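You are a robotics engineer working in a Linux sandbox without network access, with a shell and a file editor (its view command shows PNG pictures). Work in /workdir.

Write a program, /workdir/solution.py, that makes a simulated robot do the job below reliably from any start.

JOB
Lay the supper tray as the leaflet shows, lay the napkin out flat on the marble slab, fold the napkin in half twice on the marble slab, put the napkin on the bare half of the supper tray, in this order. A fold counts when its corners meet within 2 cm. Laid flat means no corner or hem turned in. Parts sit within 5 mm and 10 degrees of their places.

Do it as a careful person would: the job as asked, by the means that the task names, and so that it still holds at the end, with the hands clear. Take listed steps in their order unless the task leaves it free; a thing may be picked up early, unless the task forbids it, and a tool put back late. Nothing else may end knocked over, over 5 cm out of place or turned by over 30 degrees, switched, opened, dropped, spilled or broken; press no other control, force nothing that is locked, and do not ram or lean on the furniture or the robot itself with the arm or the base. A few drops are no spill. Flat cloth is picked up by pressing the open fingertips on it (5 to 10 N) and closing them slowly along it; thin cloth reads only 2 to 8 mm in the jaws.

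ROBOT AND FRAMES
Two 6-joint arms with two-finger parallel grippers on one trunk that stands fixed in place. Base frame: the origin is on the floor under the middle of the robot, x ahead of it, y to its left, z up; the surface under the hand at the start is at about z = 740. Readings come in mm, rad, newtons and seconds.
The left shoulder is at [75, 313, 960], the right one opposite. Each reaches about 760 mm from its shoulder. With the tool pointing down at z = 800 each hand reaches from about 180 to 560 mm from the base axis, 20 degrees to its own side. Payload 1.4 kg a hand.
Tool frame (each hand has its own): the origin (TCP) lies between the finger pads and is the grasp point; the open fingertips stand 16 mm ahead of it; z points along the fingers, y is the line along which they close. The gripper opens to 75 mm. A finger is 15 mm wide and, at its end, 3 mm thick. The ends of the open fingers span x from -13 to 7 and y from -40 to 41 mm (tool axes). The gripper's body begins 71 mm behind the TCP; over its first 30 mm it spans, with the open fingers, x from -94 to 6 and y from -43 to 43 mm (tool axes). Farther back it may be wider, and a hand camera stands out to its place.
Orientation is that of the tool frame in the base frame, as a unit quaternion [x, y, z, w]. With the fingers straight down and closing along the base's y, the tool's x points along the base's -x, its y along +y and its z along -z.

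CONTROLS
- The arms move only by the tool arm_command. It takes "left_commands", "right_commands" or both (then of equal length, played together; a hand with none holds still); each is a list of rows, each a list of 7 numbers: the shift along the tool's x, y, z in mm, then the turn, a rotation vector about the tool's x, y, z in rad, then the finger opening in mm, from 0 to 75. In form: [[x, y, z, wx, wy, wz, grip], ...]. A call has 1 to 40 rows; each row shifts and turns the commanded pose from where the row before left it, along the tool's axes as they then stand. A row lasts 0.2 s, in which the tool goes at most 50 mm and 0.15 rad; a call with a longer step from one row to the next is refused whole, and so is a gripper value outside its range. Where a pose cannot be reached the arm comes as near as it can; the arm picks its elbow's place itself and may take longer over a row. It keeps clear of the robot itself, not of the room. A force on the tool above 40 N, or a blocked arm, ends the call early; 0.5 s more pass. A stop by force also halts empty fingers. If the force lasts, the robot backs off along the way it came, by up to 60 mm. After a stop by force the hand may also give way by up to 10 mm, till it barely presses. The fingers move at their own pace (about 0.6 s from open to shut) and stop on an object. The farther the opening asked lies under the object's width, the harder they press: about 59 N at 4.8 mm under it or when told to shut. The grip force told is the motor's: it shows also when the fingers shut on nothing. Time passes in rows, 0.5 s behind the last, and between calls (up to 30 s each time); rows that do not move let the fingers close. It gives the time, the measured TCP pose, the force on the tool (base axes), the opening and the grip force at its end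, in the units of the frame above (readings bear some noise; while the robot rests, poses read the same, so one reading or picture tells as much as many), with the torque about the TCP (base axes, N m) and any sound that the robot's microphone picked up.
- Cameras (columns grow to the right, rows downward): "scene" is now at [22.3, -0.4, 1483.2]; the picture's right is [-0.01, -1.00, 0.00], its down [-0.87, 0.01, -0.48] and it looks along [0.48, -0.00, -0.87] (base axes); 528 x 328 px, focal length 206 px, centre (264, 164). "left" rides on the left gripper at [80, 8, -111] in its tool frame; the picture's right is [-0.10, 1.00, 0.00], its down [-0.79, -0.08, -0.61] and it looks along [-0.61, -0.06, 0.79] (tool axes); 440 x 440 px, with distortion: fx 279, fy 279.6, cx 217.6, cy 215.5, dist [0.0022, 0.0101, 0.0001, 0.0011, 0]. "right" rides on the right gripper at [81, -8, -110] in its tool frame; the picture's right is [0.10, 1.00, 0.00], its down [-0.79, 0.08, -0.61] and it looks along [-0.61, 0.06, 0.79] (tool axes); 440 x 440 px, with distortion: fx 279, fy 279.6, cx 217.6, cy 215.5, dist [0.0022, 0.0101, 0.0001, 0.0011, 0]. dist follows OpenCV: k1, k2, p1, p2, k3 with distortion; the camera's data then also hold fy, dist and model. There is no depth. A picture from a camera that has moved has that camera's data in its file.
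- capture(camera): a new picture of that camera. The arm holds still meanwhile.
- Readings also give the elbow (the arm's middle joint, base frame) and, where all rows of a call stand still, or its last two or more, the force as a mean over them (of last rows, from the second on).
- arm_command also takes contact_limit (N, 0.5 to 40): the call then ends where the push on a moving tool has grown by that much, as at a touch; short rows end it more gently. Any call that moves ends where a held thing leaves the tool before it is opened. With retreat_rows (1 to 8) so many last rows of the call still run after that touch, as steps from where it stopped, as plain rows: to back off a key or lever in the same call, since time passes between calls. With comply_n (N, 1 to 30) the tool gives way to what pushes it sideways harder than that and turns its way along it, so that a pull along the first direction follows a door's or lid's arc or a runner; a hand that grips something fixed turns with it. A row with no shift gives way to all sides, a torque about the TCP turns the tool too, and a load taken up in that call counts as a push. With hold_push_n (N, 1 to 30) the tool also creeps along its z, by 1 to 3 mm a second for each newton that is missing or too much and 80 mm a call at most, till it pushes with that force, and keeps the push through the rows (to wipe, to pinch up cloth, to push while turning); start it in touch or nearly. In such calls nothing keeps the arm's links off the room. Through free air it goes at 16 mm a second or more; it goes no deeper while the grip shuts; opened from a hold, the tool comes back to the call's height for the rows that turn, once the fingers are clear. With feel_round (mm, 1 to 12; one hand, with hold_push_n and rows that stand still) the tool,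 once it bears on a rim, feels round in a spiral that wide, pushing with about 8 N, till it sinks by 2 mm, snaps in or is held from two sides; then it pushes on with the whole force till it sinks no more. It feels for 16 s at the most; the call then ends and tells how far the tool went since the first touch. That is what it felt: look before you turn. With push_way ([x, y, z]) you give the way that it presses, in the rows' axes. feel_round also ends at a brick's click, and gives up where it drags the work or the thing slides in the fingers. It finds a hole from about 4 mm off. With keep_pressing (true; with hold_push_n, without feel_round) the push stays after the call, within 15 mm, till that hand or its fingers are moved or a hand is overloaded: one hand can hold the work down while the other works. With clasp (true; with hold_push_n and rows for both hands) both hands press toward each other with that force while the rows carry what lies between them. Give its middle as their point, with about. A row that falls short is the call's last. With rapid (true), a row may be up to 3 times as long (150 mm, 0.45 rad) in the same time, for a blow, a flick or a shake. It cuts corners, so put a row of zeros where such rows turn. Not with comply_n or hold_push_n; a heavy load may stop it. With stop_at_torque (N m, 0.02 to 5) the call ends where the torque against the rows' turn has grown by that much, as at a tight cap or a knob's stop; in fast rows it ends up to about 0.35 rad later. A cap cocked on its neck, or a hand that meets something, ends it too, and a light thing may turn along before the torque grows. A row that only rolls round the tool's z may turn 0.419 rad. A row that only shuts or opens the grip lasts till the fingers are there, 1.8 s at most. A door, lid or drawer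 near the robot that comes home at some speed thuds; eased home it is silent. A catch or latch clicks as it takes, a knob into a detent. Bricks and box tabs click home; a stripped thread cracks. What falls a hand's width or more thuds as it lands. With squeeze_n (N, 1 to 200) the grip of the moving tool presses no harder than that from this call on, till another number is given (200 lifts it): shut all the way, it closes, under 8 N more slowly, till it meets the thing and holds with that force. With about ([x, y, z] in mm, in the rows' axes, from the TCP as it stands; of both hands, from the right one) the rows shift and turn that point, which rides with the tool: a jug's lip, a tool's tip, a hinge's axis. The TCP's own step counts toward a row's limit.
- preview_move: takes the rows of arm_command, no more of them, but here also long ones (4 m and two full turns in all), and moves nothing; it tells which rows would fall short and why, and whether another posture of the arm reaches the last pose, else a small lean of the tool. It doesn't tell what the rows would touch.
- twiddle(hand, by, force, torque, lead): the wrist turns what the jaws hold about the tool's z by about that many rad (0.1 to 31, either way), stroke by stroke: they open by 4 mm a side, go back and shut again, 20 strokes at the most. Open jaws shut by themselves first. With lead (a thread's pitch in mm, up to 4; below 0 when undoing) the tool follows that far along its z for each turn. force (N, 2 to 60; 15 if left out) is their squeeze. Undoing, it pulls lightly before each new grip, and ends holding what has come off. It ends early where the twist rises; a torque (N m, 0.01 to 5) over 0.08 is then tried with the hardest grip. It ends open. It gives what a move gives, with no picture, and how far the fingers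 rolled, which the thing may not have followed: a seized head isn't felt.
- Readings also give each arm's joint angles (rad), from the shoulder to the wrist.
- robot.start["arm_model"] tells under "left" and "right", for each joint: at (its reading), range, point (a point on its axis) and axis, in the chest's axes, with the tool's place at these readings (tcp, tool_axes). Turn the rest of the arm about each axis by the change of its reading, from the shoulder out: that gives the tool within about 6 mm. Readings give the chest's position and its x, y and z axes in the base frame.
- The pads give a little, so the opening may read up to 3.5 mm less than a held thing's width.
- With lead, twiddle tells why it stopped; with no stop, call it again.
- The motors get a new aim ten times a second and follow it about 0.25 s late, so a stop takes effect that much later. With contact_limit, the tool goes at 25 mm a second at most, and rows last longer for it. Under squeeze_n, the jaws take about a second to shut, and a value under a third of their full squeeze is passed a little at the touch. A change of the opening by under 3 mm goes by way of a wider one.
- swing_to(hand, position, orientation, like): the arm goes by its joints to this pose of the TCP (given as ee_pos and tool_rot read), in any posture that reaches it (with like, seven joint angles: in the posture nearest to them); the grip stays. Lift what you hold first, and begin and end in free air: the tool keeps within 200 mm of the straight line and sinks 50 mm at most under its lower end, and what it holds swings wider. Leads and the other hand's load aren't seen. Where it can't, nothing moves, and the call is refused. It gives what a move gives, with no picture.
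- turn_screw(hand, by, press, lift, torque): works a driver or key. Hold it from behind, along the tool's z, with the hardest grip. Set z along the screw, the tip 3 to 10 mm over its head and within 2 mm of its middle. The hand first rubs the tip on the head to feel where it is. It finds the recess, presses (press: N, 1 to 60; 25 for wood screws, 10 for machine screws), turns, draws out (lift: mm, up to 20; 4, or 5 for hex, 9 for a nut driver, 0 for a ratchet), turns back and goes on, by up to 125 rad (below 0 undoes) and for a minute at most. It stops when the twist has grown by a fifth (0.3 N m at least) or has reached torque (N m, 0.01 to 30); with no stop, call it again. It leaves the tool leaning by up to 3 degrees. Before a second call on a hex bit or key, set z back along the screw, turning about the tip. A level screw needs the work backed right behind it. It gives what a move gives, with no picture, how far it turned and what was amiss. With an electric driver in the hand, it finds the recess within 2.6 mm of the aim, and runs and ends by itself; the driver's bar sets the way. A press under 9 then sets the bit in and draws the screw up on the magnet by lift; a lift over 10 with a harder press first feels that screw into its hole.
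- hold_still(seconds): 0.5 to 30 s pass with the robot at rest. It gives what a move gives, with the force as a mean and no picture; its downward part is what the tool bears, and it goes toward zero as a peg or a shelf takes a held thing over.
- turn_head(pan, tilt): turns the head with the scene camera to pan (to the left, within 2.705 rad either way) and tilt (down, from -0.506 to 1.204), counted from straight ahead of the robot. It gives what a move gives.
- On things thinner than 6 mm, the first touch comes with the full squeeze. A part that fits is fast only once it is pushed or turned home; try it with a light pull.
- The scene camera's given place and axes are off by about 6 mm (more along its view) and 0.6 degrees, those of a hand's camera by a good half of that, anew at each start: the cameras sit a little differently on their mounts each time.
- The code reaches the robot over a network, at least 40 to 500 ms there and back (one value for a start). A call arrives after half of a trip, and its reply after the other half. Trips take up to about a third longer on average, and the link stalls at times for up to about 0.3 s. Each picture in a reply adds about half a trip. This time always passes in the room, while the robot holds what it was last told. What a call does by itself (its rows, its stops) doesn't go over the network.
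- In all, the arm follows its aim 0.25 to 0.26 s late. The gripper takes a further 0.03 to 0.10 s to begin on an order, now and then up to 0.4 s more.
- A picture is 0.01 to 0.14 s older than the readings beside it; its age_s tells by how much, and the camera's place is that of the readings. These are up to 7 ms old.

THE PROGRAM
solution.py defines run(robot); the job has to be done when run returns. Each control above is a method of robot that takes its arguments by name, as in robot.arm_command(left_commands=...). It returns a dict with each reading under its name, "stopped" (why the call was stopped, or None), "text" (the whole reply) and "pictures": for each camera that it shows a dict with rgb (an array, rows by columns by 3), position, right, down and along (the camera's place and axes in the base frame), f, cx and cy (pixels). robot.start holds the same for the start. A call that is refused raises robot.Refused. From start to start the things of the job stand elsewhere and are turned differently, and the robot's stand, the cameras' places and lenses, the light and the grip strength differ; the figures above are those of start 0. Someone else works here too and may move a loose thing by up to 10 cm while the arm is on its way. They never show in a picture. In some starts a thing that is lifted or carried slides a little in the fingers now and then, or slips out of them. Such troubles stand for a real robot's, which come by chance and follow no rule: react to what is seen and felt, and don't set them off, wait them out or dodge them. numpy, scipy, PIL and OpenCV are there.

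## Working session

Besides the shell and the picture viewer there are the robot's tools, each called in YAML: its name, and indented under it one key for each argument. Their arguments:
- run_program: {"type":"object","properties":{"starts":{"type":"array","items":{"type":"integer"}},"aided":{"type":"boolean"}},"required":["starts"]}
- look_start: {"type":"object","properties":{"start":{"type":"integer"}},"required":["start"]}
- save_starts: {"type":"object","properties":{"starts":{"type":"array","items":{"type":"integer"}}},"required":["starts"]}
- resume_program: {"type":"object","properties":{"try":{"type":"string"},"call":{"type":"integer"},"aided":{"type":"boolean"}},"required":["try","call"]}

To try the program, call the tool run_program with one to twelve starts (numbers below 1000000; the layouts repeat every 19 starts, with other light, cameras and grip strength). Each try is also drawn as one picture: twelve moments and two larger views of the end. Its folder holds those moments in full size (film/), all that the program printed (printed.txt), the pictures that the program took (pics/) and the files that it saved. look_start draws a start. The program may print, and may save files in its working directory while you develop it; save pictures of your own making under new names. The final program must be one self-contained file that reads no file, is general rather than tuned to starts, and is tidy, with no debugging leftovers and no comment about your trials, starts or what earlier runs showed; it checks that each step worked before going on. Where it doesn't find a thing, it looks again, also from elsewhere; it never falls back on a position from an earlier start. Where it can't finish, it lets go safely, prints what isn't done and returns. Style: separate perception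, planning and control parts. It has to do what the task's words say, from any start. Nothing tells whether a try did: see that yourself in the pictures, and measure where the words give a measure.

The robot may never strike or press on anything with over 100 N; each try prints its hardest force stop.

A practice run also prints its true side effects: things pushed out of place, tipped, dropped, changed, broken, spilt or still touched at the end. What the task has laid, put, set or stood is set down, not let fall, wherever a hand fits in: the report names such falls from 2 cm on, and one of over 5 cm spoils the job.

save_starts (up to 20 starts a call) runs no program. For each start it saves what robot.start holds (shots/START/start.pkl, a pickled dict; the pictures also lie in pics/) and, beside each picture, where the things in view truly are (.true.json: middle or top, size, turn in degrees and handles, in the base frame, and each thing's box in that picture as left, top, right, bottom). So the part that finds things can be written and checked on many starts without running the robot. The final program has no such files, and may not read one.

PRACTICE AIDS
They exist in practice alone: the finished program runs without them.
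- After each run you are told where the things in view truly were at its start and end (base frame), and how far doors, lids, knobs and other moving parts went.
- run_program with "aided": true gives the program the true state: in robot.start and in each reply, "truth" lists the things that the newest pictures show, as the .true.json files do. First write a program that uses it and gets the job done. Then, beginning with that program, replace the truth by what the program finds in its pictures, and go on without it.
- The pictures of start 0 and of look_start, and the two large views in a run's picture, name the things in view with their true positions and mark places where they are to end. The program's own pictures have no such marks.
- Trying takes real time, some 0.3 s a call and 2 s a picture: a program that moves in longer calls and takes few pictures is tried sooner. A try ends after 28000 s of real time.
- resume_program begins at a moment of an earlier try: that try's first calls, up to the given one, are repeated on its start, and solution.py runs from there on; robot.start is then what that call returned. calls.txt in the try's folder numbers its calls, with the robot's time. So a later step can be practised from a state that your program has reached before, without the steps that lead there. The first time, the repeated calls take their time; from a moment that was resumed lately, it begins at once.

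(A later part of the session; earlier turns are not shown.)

```bash
cd /workdir; cat dev/p5_clothplan.py dev/p9z_job.py
```

```text
# ======================================================================================
# Planning: hands on the cloth
# ======================================================================================

PINCH_OPENING = 40.0


def pinch_track(opening=PINCH_OPENING, slide=13.0, dip=0.5):
    """A track has rows of: the hand's way ahead, its rise, the lean that lowers the hind finger, and the opening."""
    return np.array([[0, 0, dip / opening, opening], [slide, 0, dip / opening, 0]])


def shuffle_track(gap):
    """The front finger stands on a lower layer that shows by this gap; the hind one draws the top layer toward it."""
    opening, closing = gap + 12, gap + 6
    return np.array([[0, 0, 0, opening], [closing / 2, 0, 0, opening - closing]])


STROKE = np.array([[0, 0, 0.05, 0], [9, 0, 0.05, 10], [45, 0, 0.05, 70]])
SCOOP = np.array([[0, 0, 0.03, 0], [11, 0, 0.03, 17], [21, 6, 0.3, 38], [31, 6, 0.22, 55], [41, 1, 0.04, 73]])


def touch_options(model, point, ahead, later, track, solids, weight):
    """Costs and motor angles (hovering, just above, along the track) of the ways to touch at a point, best first.

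    The fingers are to move along ahead. later is a place where they must be able to move along another heading,
    that heading, and the cost of having to lean otherwise there."""
    pleat = heading(ahead) + np.pi / 2
    yaw, tilt = combinations(pleat + np.radians(np.arange(-180, 180, 7.5)), np.radians(np.arange(-20, 50, 5.0)))
    stops = np.vstack([track[0], track[0], track, track[-1]])
    stops[[0, 1, -1], 1] += 14
    axes = about(way(pleat + wrap(yaw - pleat, np.pi))[:, None], -stops[:, 2]) @ tool_axes(yaw, tilt)[:, None]
    places = point + stops[:, :2] @ [ahead, UP] - axes @ TIPS
    places[:, 0] -= 52 * axes[:, 0, :, 2]
    q, good = model.solve(places, axes)
    cost = np.abs(tilt) + tilt ** 2 + 0.15 * q[:, 1, 5] ** 2 + weight * np.abs(wrap(yaw - pleat, np.pi))
    if later is not None:
        place, later_yaw = later[0], yaw + later[1] - heading(ahead)
        then, reached = model.solve(place - tool_axes(later_yaw, tilt) @ TIPS, tool_axes(later_yaw, tilt))
        roll = wrap(later_yaw - model.kin.bearing(place))
        cost = cost + 4 * np.maximum(np.abs(roll) - 1.85, 0) + later[2] * ~(reached & (then[:, 2] > 0.75) & (tilt > -0.1))
    q, cost = q[good.all(1), :-1], cost[good.all(1)]
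    room = np.min([arm_clearance(model, q[:, k], opening, solids) for k, opening in enumerate(stops[:-1, 3])], 0)
    order = np.argsort(np.where(room > 3, cost, np.inf))[:(room > 3).sum()]
    return cost[order], q[order]


def best_together(models, options):
    """The cheapest of each arm's options such that the arms stay well apart; None if there is none."""
    if not all(len(cost) for cost, _ in options):
        return None
    if len(models) == 1:
        return [options[0][1][0]]
    coarse = np.r_[0, 1, 28:30, 30:39:2, 39:42, 44:55]
    (first, radii), (second, _) = [model.balls(q[:150], PINCH_OPENING, False) for model, (_, q) in zip(models, options)]
    first, second, radii = first[..., coarse, :], second[..., coarse, :], radii[coarse]
    costs = options[0][0][:150, None] + options[1][0][:150]
    order, best, choice = np.argsort(costs, axis=None), np.inf, None
    for start in range(0, len(order), 300):
        a, b = np.unravel_index(order[start:start + 300], costs.shape)
        if costs[a[0], b[0]] >= best:
            break
        spare = gap_between(first[a], radii, second[b], radii).min(1) - ARM_GAP
        total = costs[a, b] + np.where(spare > 6, np.maximum(30 - spare, 0) / 60, np.inf)
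        if total.min() < best:
            best, choice = total.min(), [options[0][1][a[total.argmin()]], options[1][1][b[total.argmin()]]]
    return choice


def plan_touches(models, wishes, track, solids, weight=3.0):
    """Each arm's motor angles, and the openings, for wishes of a point, a way ahead and a later need."""
    found = best_together(models, [touch_options(model, *wish, track, solids, weight) for model, wish in zip(models, wishes)])
    if not found:
        raise Trouble("the napkin can't be reached there")
    return found, track[:, 3]


def plan_carry(models, starts, stations, solids, step):
    """Paths that take the fingertips through stations (a point and wanted axes for each hand), leaning as needed."""
    twist, lean, aside = combinations(np.radians([-90, -60, -40, -25, -12, 0, 12, 25, 40, 60, 90]),
                                      np.radians(np.arange(-36, 79, 6)), np.radians([-30, -15, 0, 15, 30]))
    paths = [[q] for q in starts]
    for station in stations:
        options = []
        for model, path, (point, wanted) in zip(models, paths, station):
            place, before = model.pose(path[-1])
            bearing = model.kin.bearing(point)
            axes = about(way(bearing), aside) @ about(way(bearing - np.pi / 2), lean) @ about(UP, twist) @ wanted
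            spin = turn_vector(before.T @ axes)
            share = np.array([[1 / 3], [2 / 3], [1.0]])
            axes = before @ turn(spin[:, None] * share)
            tips = place + before @ TIPS
            q, good = model.solve(tips + (point - tips) * share - axes @ TIPS, axes)
            cost = 1.3 * np.abs(twist) + 0.6 * np.hypot(lean, aside) + 0.3 * norm(spin) + 2 * np.maximum(0.75 - q[:, -1, 2], 0)
            q, cost = q[good.all(1)], cost[good.all(1)]
            cost = cost + np.where(arm_clearance(model, q, PINCH_OPENING, solids).min(1) > 4, 0, np.inf)
            order = np.argsort(cost)[:np.isfinite(cost).sum()]
            options.append((cost[order], q[order]))
        found = best_together(models, options)
        if not found:
            P("carry", np.round(station[0][0]), [len(c) for c, _ in options])  #D
            raise Trouble("the napkin can't be carried there")
        ends = [q[-1] for q in found]
        lines = [np.array([path[-1], *straight_path(model, path[-1], [model.pose(end)], step)])
                 for model, path, end in zip(models, paths, ends)]
        for path, line in zip(paths, lines):
            path += list(resample(line, np.arange(len(line)), max(map(len, lines)))[1:])
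    return [path[1:] for path in paths]


# ======================================================================================
# The job as a whole
# ======================================================================================

# The first pictures: the hand's bearing, reach, height, roll, tilt and opening.
SURVEY = {"right": [(45, 300, 985, 0, 0, 75), (30, 400, 930, 60, 0, 75), (60, 380, 985, -20, 15, 0), (75, 380, 960, -70, 0, 75),
                    (55, 330, 930, 20, -8, 0), (15, 280, 985, 40, 0, 75), (0, 260, 985, 0, 0, 75)],
          "left": [(70, 250, 985, 0, 0, 0), (52, 370, 985, -10, 12, 0), (40, 390, 950, -75, 0, 75), (30, 250, 985, 0, 0, 0),
                   (15, 380, 985, 0, 15, 0), (-5, 400, 930, 70, 0, 75), (-25, 250, 985, 0, 0, 0), (-45, 400, 950, 50, 0, 75),
                   (-25, 340, 890, 0, -15, 75), (10, 330, 990, -60, 0, 75)]}


def survey(hands):
    """Looks over the table with both hands and calibrates the arms by these pictures."""
    calibration, views = Calibration([arm.model for arm in hands.both]), []
    hands.travel(hands.left, hands.polar(hands.left, *SURVEY["left"][0][:5]), 0)
    for arm in (hands.right, hands.left):
        own = []
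        for *pose, opening in SURVEY[arm.side]:
            hands.travel(arm, hands.polar(arm, *pose), opening)
            own.append(arm.look())
            calibration.add(own[-1])
        calibration.tips[arm.side] = find_fingertips([view for view in own if view.opening > 70])
        arm.model.white = find_white(own)
        views += own
    calibration.solve()
    table = Table(views)
    calibration.decks = [table.board, Box(table.tray.middle - 7 * UP, [160, 105, 4], table.tray.axes)]
    calibration.solve((2, 1.2, 0.8, 0.6, 0.6, 0.6))
    DEV.note('models', **{a.side: dict(errors=a.model.errors) for a in hands.both})  #D
    return Table(views), views


def run(robot):
    hands = Hands(robot)
    undone = ["lay the tray", "lay the napkin flat", "fold it twice", "put it on the tray", "check the tray"]
    try:
        table, views = survey(hands)
        tray_work = TrayWork(hands, table, views)
        tray_work.lay_all()
        undone.pop(0)
        napkin_work = NapkinWork(hands, table, tray_work.tray)
        napkin_work.lay_flat()
        undone.pop(0)
        napkin_work.fold_twice()
        undone.pop(0)
        tray_work.check_all()
        napkin_work.put_on(tray_work.tray)
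        undone.pop(0)
        tray_work.check_all()
    except (Trouble, robot.Refused) as trouble:
        print(f"Not done: {', '.join(undone)} ({trouble})")
    finally:
        hands.withdraw()
    finish(hands, tray_work)  #D
```

```bash
cd /workdir; cat dev/p7_hands.py dev/p3_napkin.py
```

```text
# ======================================================================================
# Control: both arms among the things on the table
# ======================================================================================

class Hands:
    """Both arms; they keep clear of each other and of the solids."""

    LOW_THINGS = Box([400, 0, TABLE_Z], [900, 1500, 40])    # a hand that travels stays above this

    def __init__(self, robot):
        self.robot = robot
        self.both = self.left, self.right = [Arm(robot, "left"), Arm(robot, "right")]
        self.solids = []

    def other(self, arm):
        return self.right if arm is self.left else self.left

    def obstacles(self, arms):
        return [*self.solids, *[arm_solid(a.model, a.q, a.opening) for a in self.both if a not in arms]]

    def room(self, arm, opening, alone=False):
        solids = [self.LOW_THINGS, *self.obstacles(self.both if alone else [arm])]
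        return lambda q: arm_clearance(arm.model, q, opening, solids, arm.load)

    def travel(self, arm, q, grip=None, step=40, make_way=True):
        """Goes to motor angles through free air; the other arm makes way if it must."""
        opening = max(arm.opening, grip or 0)
        for _ in range(3):
            try:
                path = free_path(arm.model, arm.aim, q, self.room(arm, opening), step)
            except Trouble:
                if not make_way:
                    raise
                self.park(self.other(arm))
                path = free_path(arm.model, arm.aim, q, self.room(arm, opening), step)
            if arm.follow(path, grip):
                return arm.learn()
            if arm.stopped:
                break
        raise Trouble("an arm was stopped on its way")

    def polar(self, arm, bearing, radius, z, roll=0, tilt=0):
        """Motor angles for a pose given from the arm's own base, in degrees."""
        bearing, roll, tilt = np.radians([bearing, roll, tilt])
        q, _ = arm.model.solve(at_height(arm.model.kin.base + radius * way(bearing), z), tool_axes(bearing + roll, tilt))
        return np.clip(q, arm.model.kin.low, arm.model.kin.high)

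    def park(self, arm):
        q = self.polar(arm, 45 if arm is self.left else -20, 280, 975)
        if np.abs(q - arm.aim).max() > 0.02:
            self.travel(arm, q, make_way=False)

    def withdraw(self):
        """Opens both hands and takes them away from the work."""
        for arm in self.both:
            with suppress(Trouble, self.robot.Refused):
                arm.set_grip([min(arm.opening + 20, 75)] * 3)
                self.park(arm)

    def look_at(self, arm, points, distance, grip=None, most=3):
        """Pictures that together show the points."""
        unseen, views = np.ones(len(points), bool), []
        opening = arm.opening if grip is None else grip
        example = View(self.robot.start["pictures"][arm.side], arm.model, arm.q, opening)
        while unseen.any() and len(views) < most:
            q, sees = plan_view(example, arm.aim, points, unseen, distance, self.room(arm, opening, alone=True))
            if not len(q) or not sees[0, unseen].any():
                break
            self.travel(arm, q[0], grip)
            views.append(arm.look())
            unseen &= ~sees[0]
        if not views:
            raise Trouble("a place can't be looked at")
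        return views

    def nearer_first(self, point):
        return sorted(self.both, key=lambda arm: norm((point - arm.model.kin.base)[:2]))

    def look_over(self, low, high):
        """Pictures of the table within these bounds, each part by the nearer arm."""
        points, views = Grid(low, high, 50).points().reshape(-1, 3), []
        for arm, side in zip(self.both, (points[:, 1] >= 0, points[:, 1] < 0)):
            if side.any():
                self.park(self.other(arm))
                views += self.look_at(arm, points[side], 380, 0, 7)
        return views

    def look_closely(self, point, screens):
        """Two pictures of a point from different sides."""
        views = []
        for arm in self.nearer_first(point):
            self.park(self.other(arm))
            while len(views) < 2:
                q = plan_close_view(arm.model, arm.aim, point, views, screens, self.room(arm, 75))
                if not len(q):
                    break
                self.travel(arm, q[0], 75)
                views.append(arm.look())
            if views:
                return views
        raise Trouble("a place can't be looked at")

    @staticmethod
    def move_straight(arm, pose, step):
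        if not arm.follow(straight_path(arm.model, arm.aim, [pose], step)):
            raise Trouble("a hand was stopped")

    def shift(self, arms, offset, step):
        if not drive({arm: arm.line(offset, step) for arm in arms}):
            raise Trouble("a hand was stopped")

    def carry(self, arms, stations, step, grips=None):
        """Takes the fingertips through stations: a point and wanted axes for each hand."""
        paths = plan_carry([a.model for a in arms], [a.aim for a in arms], stations, self.obstacles(arms), step)
        if not drive(dict(zip(arms, paths)), grips):
            raise Trouble("the napkin slipped, or a hand was stopped")

    def glide(self, arms, offsets, step, grips=None):
        self.carry(arms, [[(arm.tips() + offset, arm.axes()) for arm in arms] for offset in offsets], step, grips)

    def plan_touches(self, arms, wishes, track, weight=3.0):
        return plan_touches([arm.model for arm in arms], wishes, track, self.obstacles(self.both), weight)

    def rub(self, arms, plan, force):
        """Presses the fingertips down and takes them along a planned track."""
        stops, openings = plan
        grips = np.linspace(openings[0], openings[-1], int((np.ptp(openings) or 40) / 4) + 2)
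        self.travel(arms[0], stops[0][0], grips[0])
        if len(arms) == 2:
            try:
                self.travel(arms[1], stops[1][0], grips[0], make_way=False)
            except Trouble:
                self.travel(arms[1], stops[1][0], grips[0])
                self.travel(arms[0], stops[0][0], grips[0], make_way=False)
        if not drive({arm: np.linspace(q[0], q[1], 4)[1:] for arm, q in zip(arms, stops)}):
            raise Trouble("a hand was stopped")
        commands = {}
        for arm, q in zip(arms, stops):
            arm.settle(1.5, 2)
            down = arm.leading(np.linspace(q[1], q[2], 4)[1:])[:-2]
            along = arm.pressing(resample(q[2:], np.abs(openings - openings[0]) + np.arange(len(openings)) / 99, len(grips)), force)
            commands[arm] = down + [(down[-1] + along[0]) / 2] + along[:1] * 2 + along + along[-1:] * 3 + [q[-1]]
        if not drive(commands, np.r_[[grips[0]] * 6, grips], lead=False):
            raise Trouble("a hand was stopped")

    def pinch(self, arms, plan, force=8.0):
        """Gives where the fingertips hold the cloth, and their axes."""
        self.rub(arms, plan, force)
        self.shift(arms, 12 * UP, 6)
        if not all(arm.holds() for arm in arms):
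            raise Trouble("the fingers closed on nothing")
        return at_height([arm.tips() for arm in arms], TABLE_Z), [arm.axes() for arm in arms]

    def let_go(self, arms, ahead, height=9.0, length=40.0, pull=0.0):
        """Pulls on, opens and sweeps the held hem forward with the hind finger, so that it falls flat."""
        held = [(at_height(arm.tips(), TABLE_Z + height + 13 * abs(arm.axes()[2, 1])), arm.axes()) for arm in arms]
        for distances, grips in (([15], [0] * int(pull / 4) + [7, 14, 20, 26]), ([26, length], 26)):
            for arm in arms:
                arm.settle(2.5, 2)
            self.carry(arms, [[(point + (pull + d) * ahead, axes) for point, axes in held] for d in distances], 4, grips)
        self.glide(arms, [25 * UP, 60 * UP - 25 * ahead], 12)

    def let_slip(self, arms, ahead):
        """Opens while the hind finger stays where it is, and rises so that the held hem is tipped forward."""
        plog('landed', tp(arms), round(arms[0].axes()[2, 1], 2))  #D
        lean = abs(arms[0].axes()[2, 1])
        self.glide(arms, [18 * ahead + 15 * lean * UP], 3, [6, 12, 18, 24, 30])
        plog('opened')  #D
        clear = 20 * lean ** 3 * ahead
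        self.glide(arms, [clear + 4 * ahead + 14 * (1 - lean ** 3) * UP, clear + 16 * ahead + 30 * UP, clear + 55 * UP], 8)
        plog('risen')  #D

    def smooth(self, arms, wishes, track=STROKE):
        """One fingertip pins the cloth while the other strokes away from it and lays over what stands up."""
        self.rub(arms, self.plan_touches(arms, [(*wish, None) for wish in wishes], track, 6), 5)
        self.glide(arms, [20 * UP, 55 * UP - 20 * wishes[0][1]], 12, max(track[-1, 3], 11))


# ======================================================================================
# Perception: the napkin
# ======================================================================================

NAPKIN_SIDE = 288.0
CHECKS, CHECK_PITCH = 12, 23.3      # whole dark checks along a side, and their spacing


class Napkin:
    """The napkin's outline from above, and its four outermost corners, anticlockwise from the near right one."""

    def __init__(self, views, middle, tray, reach=260):
        grid = Grid(middle - reach, middle + reach)
        points = grid.points(middle[2] + 3)
        red, seen = mosaic(views, points, lambda view: view.redness)
        red = seen * (red - np.median(red[seen & (np.abs(red) < 0.12)]))
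        self.tray = tray
        cloth = self.cover(views, red, points, 1)
        outlines = cv2.findContours(cloth, cv2.RETR_EXTERNAL, cv2.CHAIN_APPROX_NONE)[0]
        outline = max(outlines, key=cv2.contourArea, default=None)
        if outline is None or cv2.contourArea(outline) < 5000:
            raise Trouble("the napkin is not in view")
        self.grid, self.area, self.pattern = grid, cv2.contourArea(outline), blur(cloth_shade(red), 1.5)
        self.looks = cloth_looks(red, cloth, 1)
        self.all_seen = cv2.erode(np.uint8(seen), disc(4))[outline[:, 0, 1], outline[:, 0, 0]].mean() > 0.94
        self.outline = at_height(grid.place(outline[:, 0]), TABLE_Z)
        self.hull = at_height(grid.place(cv2.convexHull(outline)[:, 0]), TABLE_Z)
        self.corners = widest_four(self.hull)
        self.middle = self.corners.mean(0)
        self.weave = Weave(grid, red, self.frame())

    def cover(self, views, red, points, step):
        """1 where the napkin lies, on a grid of that step. The tray is as red as its stripes, but more yellow."""
        yellow, _ = mosaic(views, points, lambda view: view.warmth - view.redness - view.model.white @ [1, -1])
        tray = (self.tray.distance(points) < 14) & (yellow > 0.22)
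        cloth = np.uint8(red > np.where(tray, 0.55, 0.1)) & cv2.dilate(np.uint8(red > 0.6), disc(22 // step))
        return cv2.morphologyEx(cv2.erode(cloth, disc(1 // step)), cv2.MORPH_CLOSE, disc(12 // step))

    def box(self):
        return Box((self.hull.min(0) + self.hull.max(0)) / 2, np.ptp(self.hull, axis=0) / 2 + [-10, -10, 55])

    def edge(self, start, end, low, high):
        """A point and the direction of the outline between low and high mm along the way from start to end."""
        ahead = unit(end - start)
        inward = np.cross(UP, ahead) * np.sign(np.cross(ahead, self.middle - start)[2])
        along, across = (self.outline - start) @ ahead, (self.outline - start) @ inward
        stops = np.linspace(low, high, 24)
        depth = np.array([across[np.abs(along - stop) < 4].min(initial=99) for stop in stops])
        slope = np.median((depth[12:] - depth[:12]) / (stops[12] - stops[0]))
        return start + np.median(depth - slope * stops) * inward, unit(ahead + slope * inward)

    def frame(self):
        """Where the corners would be if the four sides ran straight on."""
        sides = zip(self.corners, np.roll(self.corners, -1, 0))
        lines = [self.edge(a, b, 0.08 * norm(b - a), 0.92 * norm(b - a)) for a, b in sides]
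        return np.array([crossing(*lines[k - 1], *lines[k]) for k in range(4)])

    def hem_point(self, corner, toward, distance):
        """The point of the edge at that distance from a corner, and the way inward there."""
        if self.weave.is_whole():
            return self.weave.hem_point(corner, toward, distance)
        start, end, other = self.corners[[corner, toward, (2 * corner - toward) % 4]]
        point, ahead = self.edge(start, end, max(distance - 25, 4), distance + 35)
        meeting = crossing(point, ahead, *self.edge(start, other, 4, 40))
        inward = np.cross(UP, ahead) * np.sign(np.cross(end - start, self.middle - start)[2])
        return point + (distance + np.clip((meeting - point) @ ahead, -6, 6)) * ahead, inward

    def dents(self):
        """How far the outline stays from each corner of the weave, and from each of its hems."""
        rim = np.array([[self.weave.place(at) for at in row] for row in np.linspace(self.weave.corners, np.roll(self.weave.corners, -1, 0), 13)])
        gaps = norm(rim[:, :, None] - self.outline).min(-1)
        return gaps[0], gaps[2:-2].max(0)

    def sides(self):
        frame = self.frame()
        return norm(np.roll(frame, -1, 0) - frame)

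    def is_spread(self):
        return self.weave.is_whole() and self.dents()[1].max() < 14 and self.sides()[0] > 275

    def evenness(self, corner, *distances):
        """How plainly the checks show on the way in from a corner: about 0.45 where the cloth is smooth."""
        frame = self.frame()
        ways = unit(frame[[(corner + 1) % 4, corner - 1]] - frame[corner])
        patch = Grid([-24, -24], [24, 24]).points(0).reshape(-1, 3)
        shades = sample(self.pattern, self.grid.pixel(frame[corner] + np.outer(distances, unit(ways.sum(0)))[:, None] + patch))
        shades = unit(shades - shades.mean(1, keepdims=True)) / len(patch) ** 0.5
        return np.abs(shades @ np.exp(2j * np.pi * patch @ self.weave.ways.T / CHECK_PITCH ** 2)).min()

    def is_folded(self, times):
        wanted = np.tile([NAPKIN_SIDE / 2, NAPKIN_SIDE / times], 2) + 2
        return np.abs(self.sides() - wanted).max() < 20 and min(self.evenness(corner, 65, 85) for corner in (times, 2)) > 0.2

    def shortfall(self, corner, toward, flat, times):
        """How far the top layer stays inside the outline beside a corner, the outline's point there, and the way inward.

        flat is the weave as it was before the napkin was folded so many times."""
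        hems = flat.corners[3 * corner - 3] * [-1, 1] if times == 1 else flat.corners[1] * [1, -1]
        expected = self.weave.number(self.frame().mean(0)) + [2.95, 2.9 if times == 2 else 6.2 * (2 * corner - 3)]
        number = hems + np.round(expected - hems) + unit(flat.corners[toward] - flat.corners[corner])
        point, inward = self.hem_point(corner, toward, CHECK_PITCH + 4)
        return (self.weave.place(number) - point) @ inward, point, inward

    def still_lies(self, view, corner):
        """Whether the view shows cloth where that corner lay."""
        patch = self.frame()[corner] + 30 * unit(self.middle - self.frame()[corner])
        red, seen = mosaic([view], Grid(patch - 20, patch + 20, 2).points(), lambda view: view.redness)
        return seen.mean() > 0.3 and (red[seen] > 0.5).mean() > 0.1

    def glimpse(self, view, ahead, spin, shift):
        """Points on and around the cloth that a hand sees ahead of it, moved back by a motion, and their shades."""
        points = self.grid.points(TABLE_Z + 3)[::2, ::2]
        now = points @ spin.T + shift
        red, seen = mosaic([view], now, lambda view: view.redness)
        red = seen * (red - np.median(view.redness[(view.clear > 0) & (np.abs(view.redness) < 0.12)]))
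        seen = cv2.erode(np.uint8(seen), disc(3)) & cv2.dilate(np.uint8(self.looks[::2, ::2] > 1), disc(20)) > 0
        seen &= ((now - view.tool[0] - view.tool[1] @ TIPS) @ ahead > 12) & (norm(now - view.place) < 1.9 * (view.place[2] - TABLE_Z))
        some = slice(None, None, seen.sum() // 600 + 1)
        return points[seen][some], cloth_looks(red, self.cover([view], red, now, 2), 2)[seen][some]

    def misfit(self, places, shades, pivot, tried):
        """How ill the shades fit under each tried motion: a shift in x and y, and a turn about the pivot."""
        fits = []
        for part in np.array_split(tried, 16):
            before = (places - pivot - at_height(part, 0)[:, None]) @ about(UP, part[:, 2]) + pivot
            fits.append(np.abs(sample(self.looks, self.grid.pixel(before)) - shades).mean(1))
        return np.concatenate(fits) + 0.02 * ((tried / [30, 30, 0.1]) ** 2).sum(1)

    def motion(self, views, ahead, spin, shift, reach=11):
        """Renews the turn and shift that the cloth has made, by its checks and its edge, within reach of the known one."""
        glimpses = [self.glimpse(view, ahead, spin, shift) for view in views]
        glimpses = [(places, shades) for places, shades in glimpses if len(places) > 240]
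        if not glimpses:
            return spin, shift
        pivot, best = np.vstack([places for places, _ in glimpses]).mean(0), np.zeros(3)
        for steps, count in (([3.6, 3.6, 0.015 + reach / 3000], int(reach / 3.6)), ([0.6, 0.6, 0.005], 3)):
            tried = best + np.array(combinations(*[np.arange(-n, n + 1) for n in (count, count, 4)])).T * steps
            best = tried[sum(self.misfit(*glimpse, pivot, tried) for glimpse in glimpses).argmin()]
        more = about(UP, best[2])
        return spin @ more, shift + spin @ (pivot + at_height(best, 0) - more @ pivot)


class Weave:
    """The whole dark checks of the top layer, numbered away from the robot and to the left."""

    def __init__(self, grid, red, frame):
        soft = blur(np.minimum(red, 0.7), 3)
        points = at_height(grid.place(np.argwhere((soft == cv2.dilate(soft, disc(7))) & (soft > 0.42))[:, ::-1]), TABLE_Z)
        if not len(points):
            raise Trouble("the napkin's checks are not in view")
        ways = self.ways = CHECK_PITCH * unit([frame[1] + frame[2] - frame[0] - frame[3], frame[2] + frame[3] - frame[0] - frame[1]])
        reached = [norm(points - frame.mean(0)).argmin()]
        numbers = [np.zeros(2)]
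        for check, number in zip(reached, numbers):
            for step in np.vstack([np.eye(2), -np.eye(2)]):
                misses = norm(points - points[check] - step @ ways)
                if misses.min() < 6 and misses.argmin() not in reached:
                    reached.append(misses.argmin())
                    numbers.append(number + step)
        self.points, self.numbers = points[reached], np.array(numbers)
        self.numbers -= [max(range(1 - CHECKS, 1), key=lambda first: ((line >= first) & (line < first + CHECKS)).sum())
                         for line in self.numbers.T]
        self.count = ((self.numbers >= 0) & (self.numbers < CHECKS)).all(1).sum()
        (near, far), (right, left) = [self.hems(grid, soft, axis) for axis in (0, 1)]
        self.corners = np.array([[near, right], [far, right], [far, left], [near, left]])

    def hems(self, grid, soft, axis):
        """The numbers of two opposite hems: one lies half a pitch out, the other runs through a further row of checks."""
        low, high = [sample(soft, grid.pixel([self.place(np.roll([row, along], axis)) for along in range(CHECKS)])).mean()
                     for row in (-0.85, CHECKS - 0.15)]
        return (-0.95, CHECKS - 0.5) if low > high else (-0.5, CHECKS - 0.05)

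    def is_whole(self):
        return self.count > CHECKS * (CHECKS - 1) + 4

    def number(self, point):
        return self.numbers[0] + self.ways @ (point - self.points[0]) / CHECK_PITCH ** 2

    def place(self, number):
        """Where the cloth at these numbers would lie if it ran on flat from the inner checks nearby."""
        offsets = self.numbers - number
        far = norm(offsets) + 9 * ((self.numbers < 1) | (self.numbers > CHECKS - 2)).any(1)
        weights = np.exp(-(far - far.min()) ** 2 / 8)[:, None]
        return np.linalg.lstsq(np.c_[offsets, 1 + 0 * far] * weights, self.points * weights, rcond=None)[0][2]

    def hem_point(self, corner, toward, distance):
        along = unit(self.corners[toward] - self.corners[corner])
        point, further = [self.place(self.corners[corner] + along * (distance / CHECK_PITCH + more)) for more in (0, 3)]
        return point, np.cross(UP, unit(further - point)) * (1 if toward == (corner + 1) % 4 else -1)


def cloth_shade(redness):
    """0 on the marble, 0.4 on the napkin's pink stripes and 1 on its dark checks."""
    return np.interp(redness, [0.03, 0.14, 0.7], [0, 0.4, 1])


def cloth_looks(redness, cover, step):
    """The shade, raised all over the napkin so that its edge counts for more than its checks."""
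    return blur(cover * (1.5 + cloth_shade(redness)), 1.5 / step)


def crossing(first, first_way, second, second_way):
    sine = np.cross(first_way, second_way)[2]
    return first + first_way * np.cross(second - first, second_way)[2] / (sine if abs(sine) > 0.05 else np.inf)


def widest_four(hull):
    """The four points of a convex outline that span the largest area."""
    height = np.cross((hull[None] - hull[:, None])[:, :, None], (hull[None] - hull[:, None])[:, None])[..., 2]
    a, c = np.unravel_index((height.max(2) - height.min(2)).argmax(), height.shape[:2])
    corners = hull[[a, height[a, c].argmin(), c, height[a, c].argmax()]]
    return np.roll(corners, -corners.sum(1).argmin(), 0)
```

```bash
cd /workdir; cat dev/p6_control.py dev/x_base.py dev/devlog.py
```

```text
# ======================================================================================
# Control: one arm
# ======================================================================================

class Arm:
    """Moves one arm along paths of motor angles, making up for the joints' friction."""

    STIFFNESS = np.array([80.0, 80, 80, 12, 10, 10])    # N m per rad

    def __init__(self, robot, side):
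        self.robot, self.side, self.model = robot, side, ArmModel(robot.start, side)
        self.wear = np.ones(6)      # this arm's friction as a share of the usual one
        self.q, self.lag, self.sense = self.model.kin.at, np.zeros(6), np.zeros(6)
        self.commanded, self.grip, self.load, self.weight = None, 75.0, None, 0.0
        self.read(robot.start)
        self.aim = self.q

    def read(self, reply, path=()):
        for q in [*path, np.array(reply[f"{self.side}_joint angles"])[JOINTS]]:
            self.lag, self.q = np.clip(self.lag + q - self.q, -ArmModel.BACKLASH, ArmModel.BACKLASH), q
        self.opening = reply[f"{self.side}_opening"]
        self.force = np.array(reply.get(f"{self.side}_mean force", reply[f"{self.side}_wrist_force"]))
        self.stopped = reply.get("stopped")

    def pose(self):
        return self.model.pose(self.q - self.lag)

    def tips(self):
        """Where the fingertips are meant to be."""
        place, axes = self.model.pose(self.aim)
        return place + axes @ TIPS

    def holds(self):
        return self.grip == 0 and self.opening > 0.95

    def miss(self):
        return self.pose()[0] - self.model.pose(self.aim)[0]

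    def axes(self):
        return self.model.pose(self.aim)[1]

    def line(self, offset, step):
        place, axes = self.model.pose(self.aim)
        return straight_path(self.model, self.aim, [(place + offset, axes)], step)

    def trailing(self, q):
        """How far each joint trails its command by friction, and how far it sags; both grow with the reach."""
        place, axes, points, joint_axes = self.model.kin.chain(q)
        links = np.diff([*points[1:4], place + axes @ [-35, 0, -110]], axis=0)
        levers = np.r_[1, links @ way(self.model.kin.bearing(points[3])) / 300]
        friction = [0.45, levers @ [0.78, 1.06, 0.46, 0.77], levers @ [0.44, 0, 0.76, 0.4], 1.24, 1.17, 0.98]
        sag = np.radians([0, levers @ [0.3, 0.2, -0.16, -0.42], 0.2, 0, 0, 0])
        sag += np.cross(joint_axes, (place - points) / 1000) @ (-self.weight * UP) / self.STIFFNESS
        return self.wear * np.radians(np.maximum(friction, 0.4)), sag

    def pressing(self, path, force):
        """Commands under which the fingertips slide along a path and press down with that force."""
        commands, moved = [], np.zeros(6)
        for before, q in zip([path[0], *path], path):
            place, axes, points, joint_axes = self.model.chain(q)
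            bend = np.cross(joint_axes, (place + axes @ TIPS - points) / 1000) @ (-force * UP) / self.STIFFNESS
            friction, moved = self.trailing(q)[0], np.clip(moved + (q - before) / 0.006, -2, 2)
            sense = np.clip(np.clip(2 * bend / friction, -1, 1) * [0, 1, 1, 1, 1, 0] + moved, -1, 1)
            commands.append(q + bend + 0.75 * sense * friction)
        return commands

    def look(self):
        picture = self.robot.capture(camera=self.side)["pictures"][self.side]
        return View(picture, self.model, self.q - self.lag, self.opening)

    def sync(self):
        """Sets the commanded pose, which is unknown at the start and after a stop, to the measured one."""
        kin = self.model.kin
        self.aim = np.clip(self.q, kin.low, kin.high)
        place, axes = self.commanded = kin.pose(self.aim)
        try:
            self.read(self.robot.swing_to(hand=self.side, position=place.tolist(),
                                          orientation=Rotation.from_matrix(axes).as_quat().tolist(),
                                          like=np.insert(self.aim, 2, 0.0).tolist()))
            return True
        except self.robot.Refused:
            return False

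    def rows(self, commands, grips):
        rows = []
        for q, grip in zip(commands, grips):
            (start, start_axes), (end, end_axes) = self.commanded, self.model.kin.pose(q)
            spin = turn_vector(start_axes.T @ end_axes)
            count = int(max(np.linalg.norm(end - start) / 49, np.linalg.norm(spin) / 0.147)) + 1
            for step in range(count):
                shift = (start_axes @ turn(spin * step / count)).T @ (end - start) / count
                rows.append([*shift.tolist(), *(spin / count).tolist(), float(grip)])
            self.commanded = end, end_axes
        return rows

    def leading(self, path):
        """Commands for a path: each joint's command leads by its friction, and rests at the end."""
        commands, self.sense = [], np.zeros(6)
        for before, q in zip([self.q - self.lag, *path], path):
            self.sense = np.clip(self.sense + (q - before) / 0.003, -1, 1)
            friction, sag = self.trailing(q)
            commands.append(q - sag + self.sense * (0.92 * friction + ArmModel.BACKLASH))
        return commands + [commands[-1], path[-1] - sag]

    def learn(self):
        """After a move through free air: what the joints fell short by tells of their friction."""
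        short = self.sense * (self.aim - self.q + self.lag) / self.trailing(self.q)[0] - 0.08 * np.abs(self.sense)
        self.wear = np.clip(self.wear + 0.06 * np.clip(short, -0.3, 0.3), 0.6, 1.5)

    def send(self, commands, grips=None, **options):
        return drive({self: commands}, grips, lead=False, **options)

    def set_grip(self, openings):
        """Moves the fingers through these openings while the arm stands still."""
        self.grip = float(openings[-1])
        self.read(self.robot.arm_command(**{f"{self.side}_commands": [[0.0] * 6 + [float(o)] for o in openings]}))
        if self.stopped:
            self.commanded, self.aim = None, self.q

    def follow(self, path, grips=None, **options):
        return drive({self: path}, grips, **options)

    def settle(self, tolerance=1.2, tries=4):
        """Nudges the joints until the hand is at its aim."""
        self.nudge(lambda q: self.aim if norm(self.miss()) > tolerance else None, tries)

    def steer(self, point, goal):
        """Nudges the wrist alone until a point, given in the tool's axes, is right above the goal."""
        def wanted(q):
            place, axes, points, joint_axes = self.model.chain(q)
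            place = place + axes @ point
            turns = np.linalg.solve(np.cross(joint_axes, place - points)[3:5, :2].T, (goal - place)[:2])
            return q + np.r_[0, 0, 0, np.clip(turns, -0.04, 0.04), 0] if norm((goal - place)[:2]) > 0.7 else None

        self.nudge(wanted, 5)
        self.aim = self.q - self.lag

    def nudge(self, wanted, tries):
        """Gives the joints short pushes toward wanted(q), harder ones where they stick, until that is None."""
        lead, (friction, sag), aim = np.full(6, 0.85), self.trailing(self.aim), self.aim
        for _ in range(tries):
            before, goal = self.q, wanted(self.q - self.lag)
            if goal is None:
                break
            miss = goal - self.q + self.lag
            side = np.sign(miss) * (np.abs(miss) > [0.0012, 0.0012, 0.0015, 0.0015, 0.002, 0.008])
            self.send([goal - sag + side * (lead * friction + ArmModel.BACKLASH)] * 2 + [goal - sag])
            self.aim, left = aim, (goal - self.q + self.lag) * side
            lead = np.clip(lead + np.where(np.abs(self.q - before) < 0.0012, 0.17 * np.abs(side), left / friction), 0.3, 2)


def drive(paths, grips=None, lead=True, **options):
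    """Plays equally long paths on one arm or both; tells whether they ran to their end."""
    rows, known = {}, {}
    for arm, path in paths.items():
        known[arm] = arm.commanded is not None or arm.sync()
        commands = np.clip(arm.leading(path) if lead else path, arm.model.kin.low, arm.model.kin.high)
        openings = np.atleast_1d(arm.grip if grips is None else grips)
        rows[arm] = arm.rows(commands, np.pad(openings, (0, len(commands) - len(openings)), "edge"))
        arm.grip, arm.aim = float(openings[-1]), path[-1]
    length = max(map(len, rows.values()))
    for arm in rows:
        rows[arm] += [[0.0] * 6 + [arm.grip]] * (length - len(rows[arm]))
    done = True
    for first in range(0, length, 40):
        reply = arm.robot.arm_command(**{f"{a.side}_commands": rows[a][first:first + 40] for a in rows}, **options)
        for arm, path in paths.items():
            arm.read(reply, path[:-1] if lead else ())
            if reply["stopped"] or "hand out of reach" in reply["text"]:
                arm.aim, known[arm], done = arm.q, False, False
        if not done:
            break
    for arm in paths:
        if not known[arm]:
            arm.commanded = None
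    return done

def P(*a):
    print(DEV.calls(),*a,file=open('out.txt','a'))
def begin(robot,resume=None):
    truth()
    if robot.start['time_s']<1:
        H=Hands(robot);H.table,H.views=survey(H);return H
    import pickle
    now=robot.start;Lg=pickle.load(open(f'/workdir/runs/{resume}/log.pkl','rb'));robot.start=Lg[0][2];H=Hands(robot)
    for p in robot.start['pictures'].values(): p['rgb']=cv2.imdecode(p['rgb'],1)
    for a in H.both:
        a.read(now);a.aim=a.q;a.grip=a.opening if a.opening>4 else 0.
        a.model.errors=[kw for n,kw,r in Lg if n=='note:models'][-1][a.side]['errors']
    for l in Lg[:40]: TR.update({t['name']:t for t in l[2].get('truth') or [] if t['name'] not in TR})
    return H
TR={}
def truth():
    TR.update({t['name']:t for t in DEV.truth or []});return TR
def ticket():
    import os
    for n in range(99):
        try: os.mkdir(f'/workdir/tmp/lock{n}');return n
        except FileExistsError: pass
def cors(): return np.array(truth()['napkin']['own_corners'])
def plog(*t): P(*t,cors().ravel().astype(int)-[0,0,740]*4,truth()['napkin']['lies_open'],truth()['napkin']['top_z'])
def after(cls,name,f):
    old=getattr(cls,name)
    def new(s,*a,**k):
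        r=old(s,*a,**k);f(s,r,*a);return r
    new.__name__=name;setattr(cls,name,new)
def quiet(H):
    try:
        for a,b in((H.left,20),(H.right,0)): H.travel(a,H.polar(a,b,430,1250,0,120))
    except Exception as e: P('quiet',e)
def yaw_of(x): return int(np.degrees(wrap(heading(x.axes()[:,1])-np.pi/2)))
def tp(arms): return np.array([a.tips()+a.miss()-[0,0,740] for a in arms]).ravel().round().astype(int)
def before(cls,name,f):
    old=getattr(cls,name)
    def new(s,*a,**k):
        f(s,*a);return old(s,*a,**k)
    new.__name__=name;setattr(cls,name,new)
after(Hands,'pinch',lambda s,r,arms,*a:plog('pinch',[(float(x.opening),yaw_of(x),int(np.degrees(np.arcsin(-x.pose()[1][2,0])))) for x in arms],tp(arms)))
def looked(s,r,*a):
    DEV.note('napkin',count=len(s.views),slab=a[0] if a and a[0] is not None else s.middle);plog('LOOK',round(r.area/288**2,2),r.sides().astype(int),r.weave.count,np.round(r.dents()).ravel().astype(int) if r.weave.is_whole() else '');r.true=cors()
after(NapkinWork,'look',looked)
before(Hands,'let_go',lambda s,arms,*a:plog('landed',tp(arms),[yaw_of(a) for a in arms],np.round([a.miss() for a in arms]).ravel()))
before(Hands,'glide',lambda s,arms,o,*a:plog('swept',tp(arms)) if o[0][2]==25 else 0)
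after(Hands,'smooth',lambda s,r,*a:plog('smoothed'))
def watched(N,motions,goals,arms):
    o=[]
    for g,(R,t) in zip(goals,motions):
        k=norm(N.true-g).argmin();o+=list((R@N.true[k]+t-cors()[k])[:2])
    plog('watch',np.round(o).astype(int),tp(arms))
NM=dict(cup='pudding cup',bottle='cream bottle',shaker='cinnamon shaker',spoon='pudding spoon')
def tc(item):
    t=truth()[NM[item.name]];return np.array(t['centre'])+(0 if item.stands else 28.5*way(np.radians(t['yaw'])))
def ie(item,pose): return f"err {pose[0]-tc(item)} tilt {np.degrees(np.arccos(pose[1][2,2])):.0f}/{truth()[NM[item.name]]['tilt']}"
def ts(item):
    t=truth()['supper tray'];return (tc(item)-t['centre'])@about(UP,np.radians(t['yaw']+90))+[0,0,12]-item.seat
def se(item,target): return f"seen {item.pose[0]-target[0]} true {ts(item)}"

def side(H,c):
    try:
        q=plan_close_view(H.left.model,H.left.aim,c,[],[],H.room(H.left,75));H.travel(H.left,q[0],75);H.left.look()
    except Exception as e: P('side',e)
def setup(robot,resume=None):
    H=begin(robot,resume)
    if not hasattr(H,'table'):
        T=truth();t=np.array(T['supper tray']['centre']);tb=H.table=Table.__new__(Table);B=Box
        tb.tray=B(t,[170,115,11]);tb.slab=B(t+[15,330,-12],[200,200,0]);tb.board=B(at_height(T['serving board']['centre'],745),[135,80,5],about(UP,np.radians(T['serving board']['yaw']+90)));tb.leaflet=B(t+[350,330,120],[148,210,1],about([0,1,0],-1.1));tb.wall=B(t+[0,1125,0],[2000,200,2000]);tb.unknown=B(t-[0,830,0],[600,500,160])
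    items=make_items();tray=Tray(H.table.tray,items)
    H.solids=[i.solid(tray.seat(i)) for i in items]+tray.solids()+H.table.solids()
    return H,NapkinWork(H,H.table,tray)
after(NapkinWork,'lay_flat',lambda *a:P('STAGE flat'))
def finish(H,W):
    for it in W.items: P('END',it.name,ts(it),truth()[NM[it.name]]['tilt'],truth()[NM[it.name]]['yaw'])
    quiet(H)


# ---- development wrapper
import pickle as _pk, time as _tm, traceback as _tb
class _Logged:
    def __init__(s, robot):
        s._r = robot; s.log = []; s.Refused = robot.Refused
        s.start = robot.start; s._add('start', {}, robot.start); s.truth = robot.start.get('truth')
    def _add(s, name, kw, r):
        d = dict(r); d.pop('text', None) if not r.get('stopped') and 'out of reach' not in r.get('text','') else None
        d['pictures'] = {c: dict(p, rgb=cv2.imencode('.png', np.ascontiguousarray(p['rgb']))[1]) for c, p in r.get('pictures', {}).items()}
        s.log.append((name, kw, d))
        if r.get('truth'): s.truth = r['truth']
    def note(s, name, **kw):
        s.log.append(('note:' + name, kw, {}))
    def calls(s):
        return sum(1 for l in s.log if not l[0].startswith('note') and l[0] != 'start')
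    def __getattr__(s, name):
        def call(**kw):
            r = getattr(s._r, name)(**kw); s._add(name, kw, r); return r
        return call
_run = run
def run(robot):
    np.set_printoptions(precision=1, suppress=True, linewidth=170)
    w = _Logged(robot); t = _tm.time(); globals()['DEV'] = w
    try: _run(w)
    except Exception as e: print('CRASH', repr(e)[:100]); print(_tb.format_exc(), file=open('out.txt', 'a'))
    finally:
        _pk.dump(w.log, open('log.pkl', 'wb')); print('real time', round(_tm.time() - t), 'cpu', round(_tm.process_time()), 'MB', __import__('resource').getrusage(0).ru_maxrss // 1000)
```

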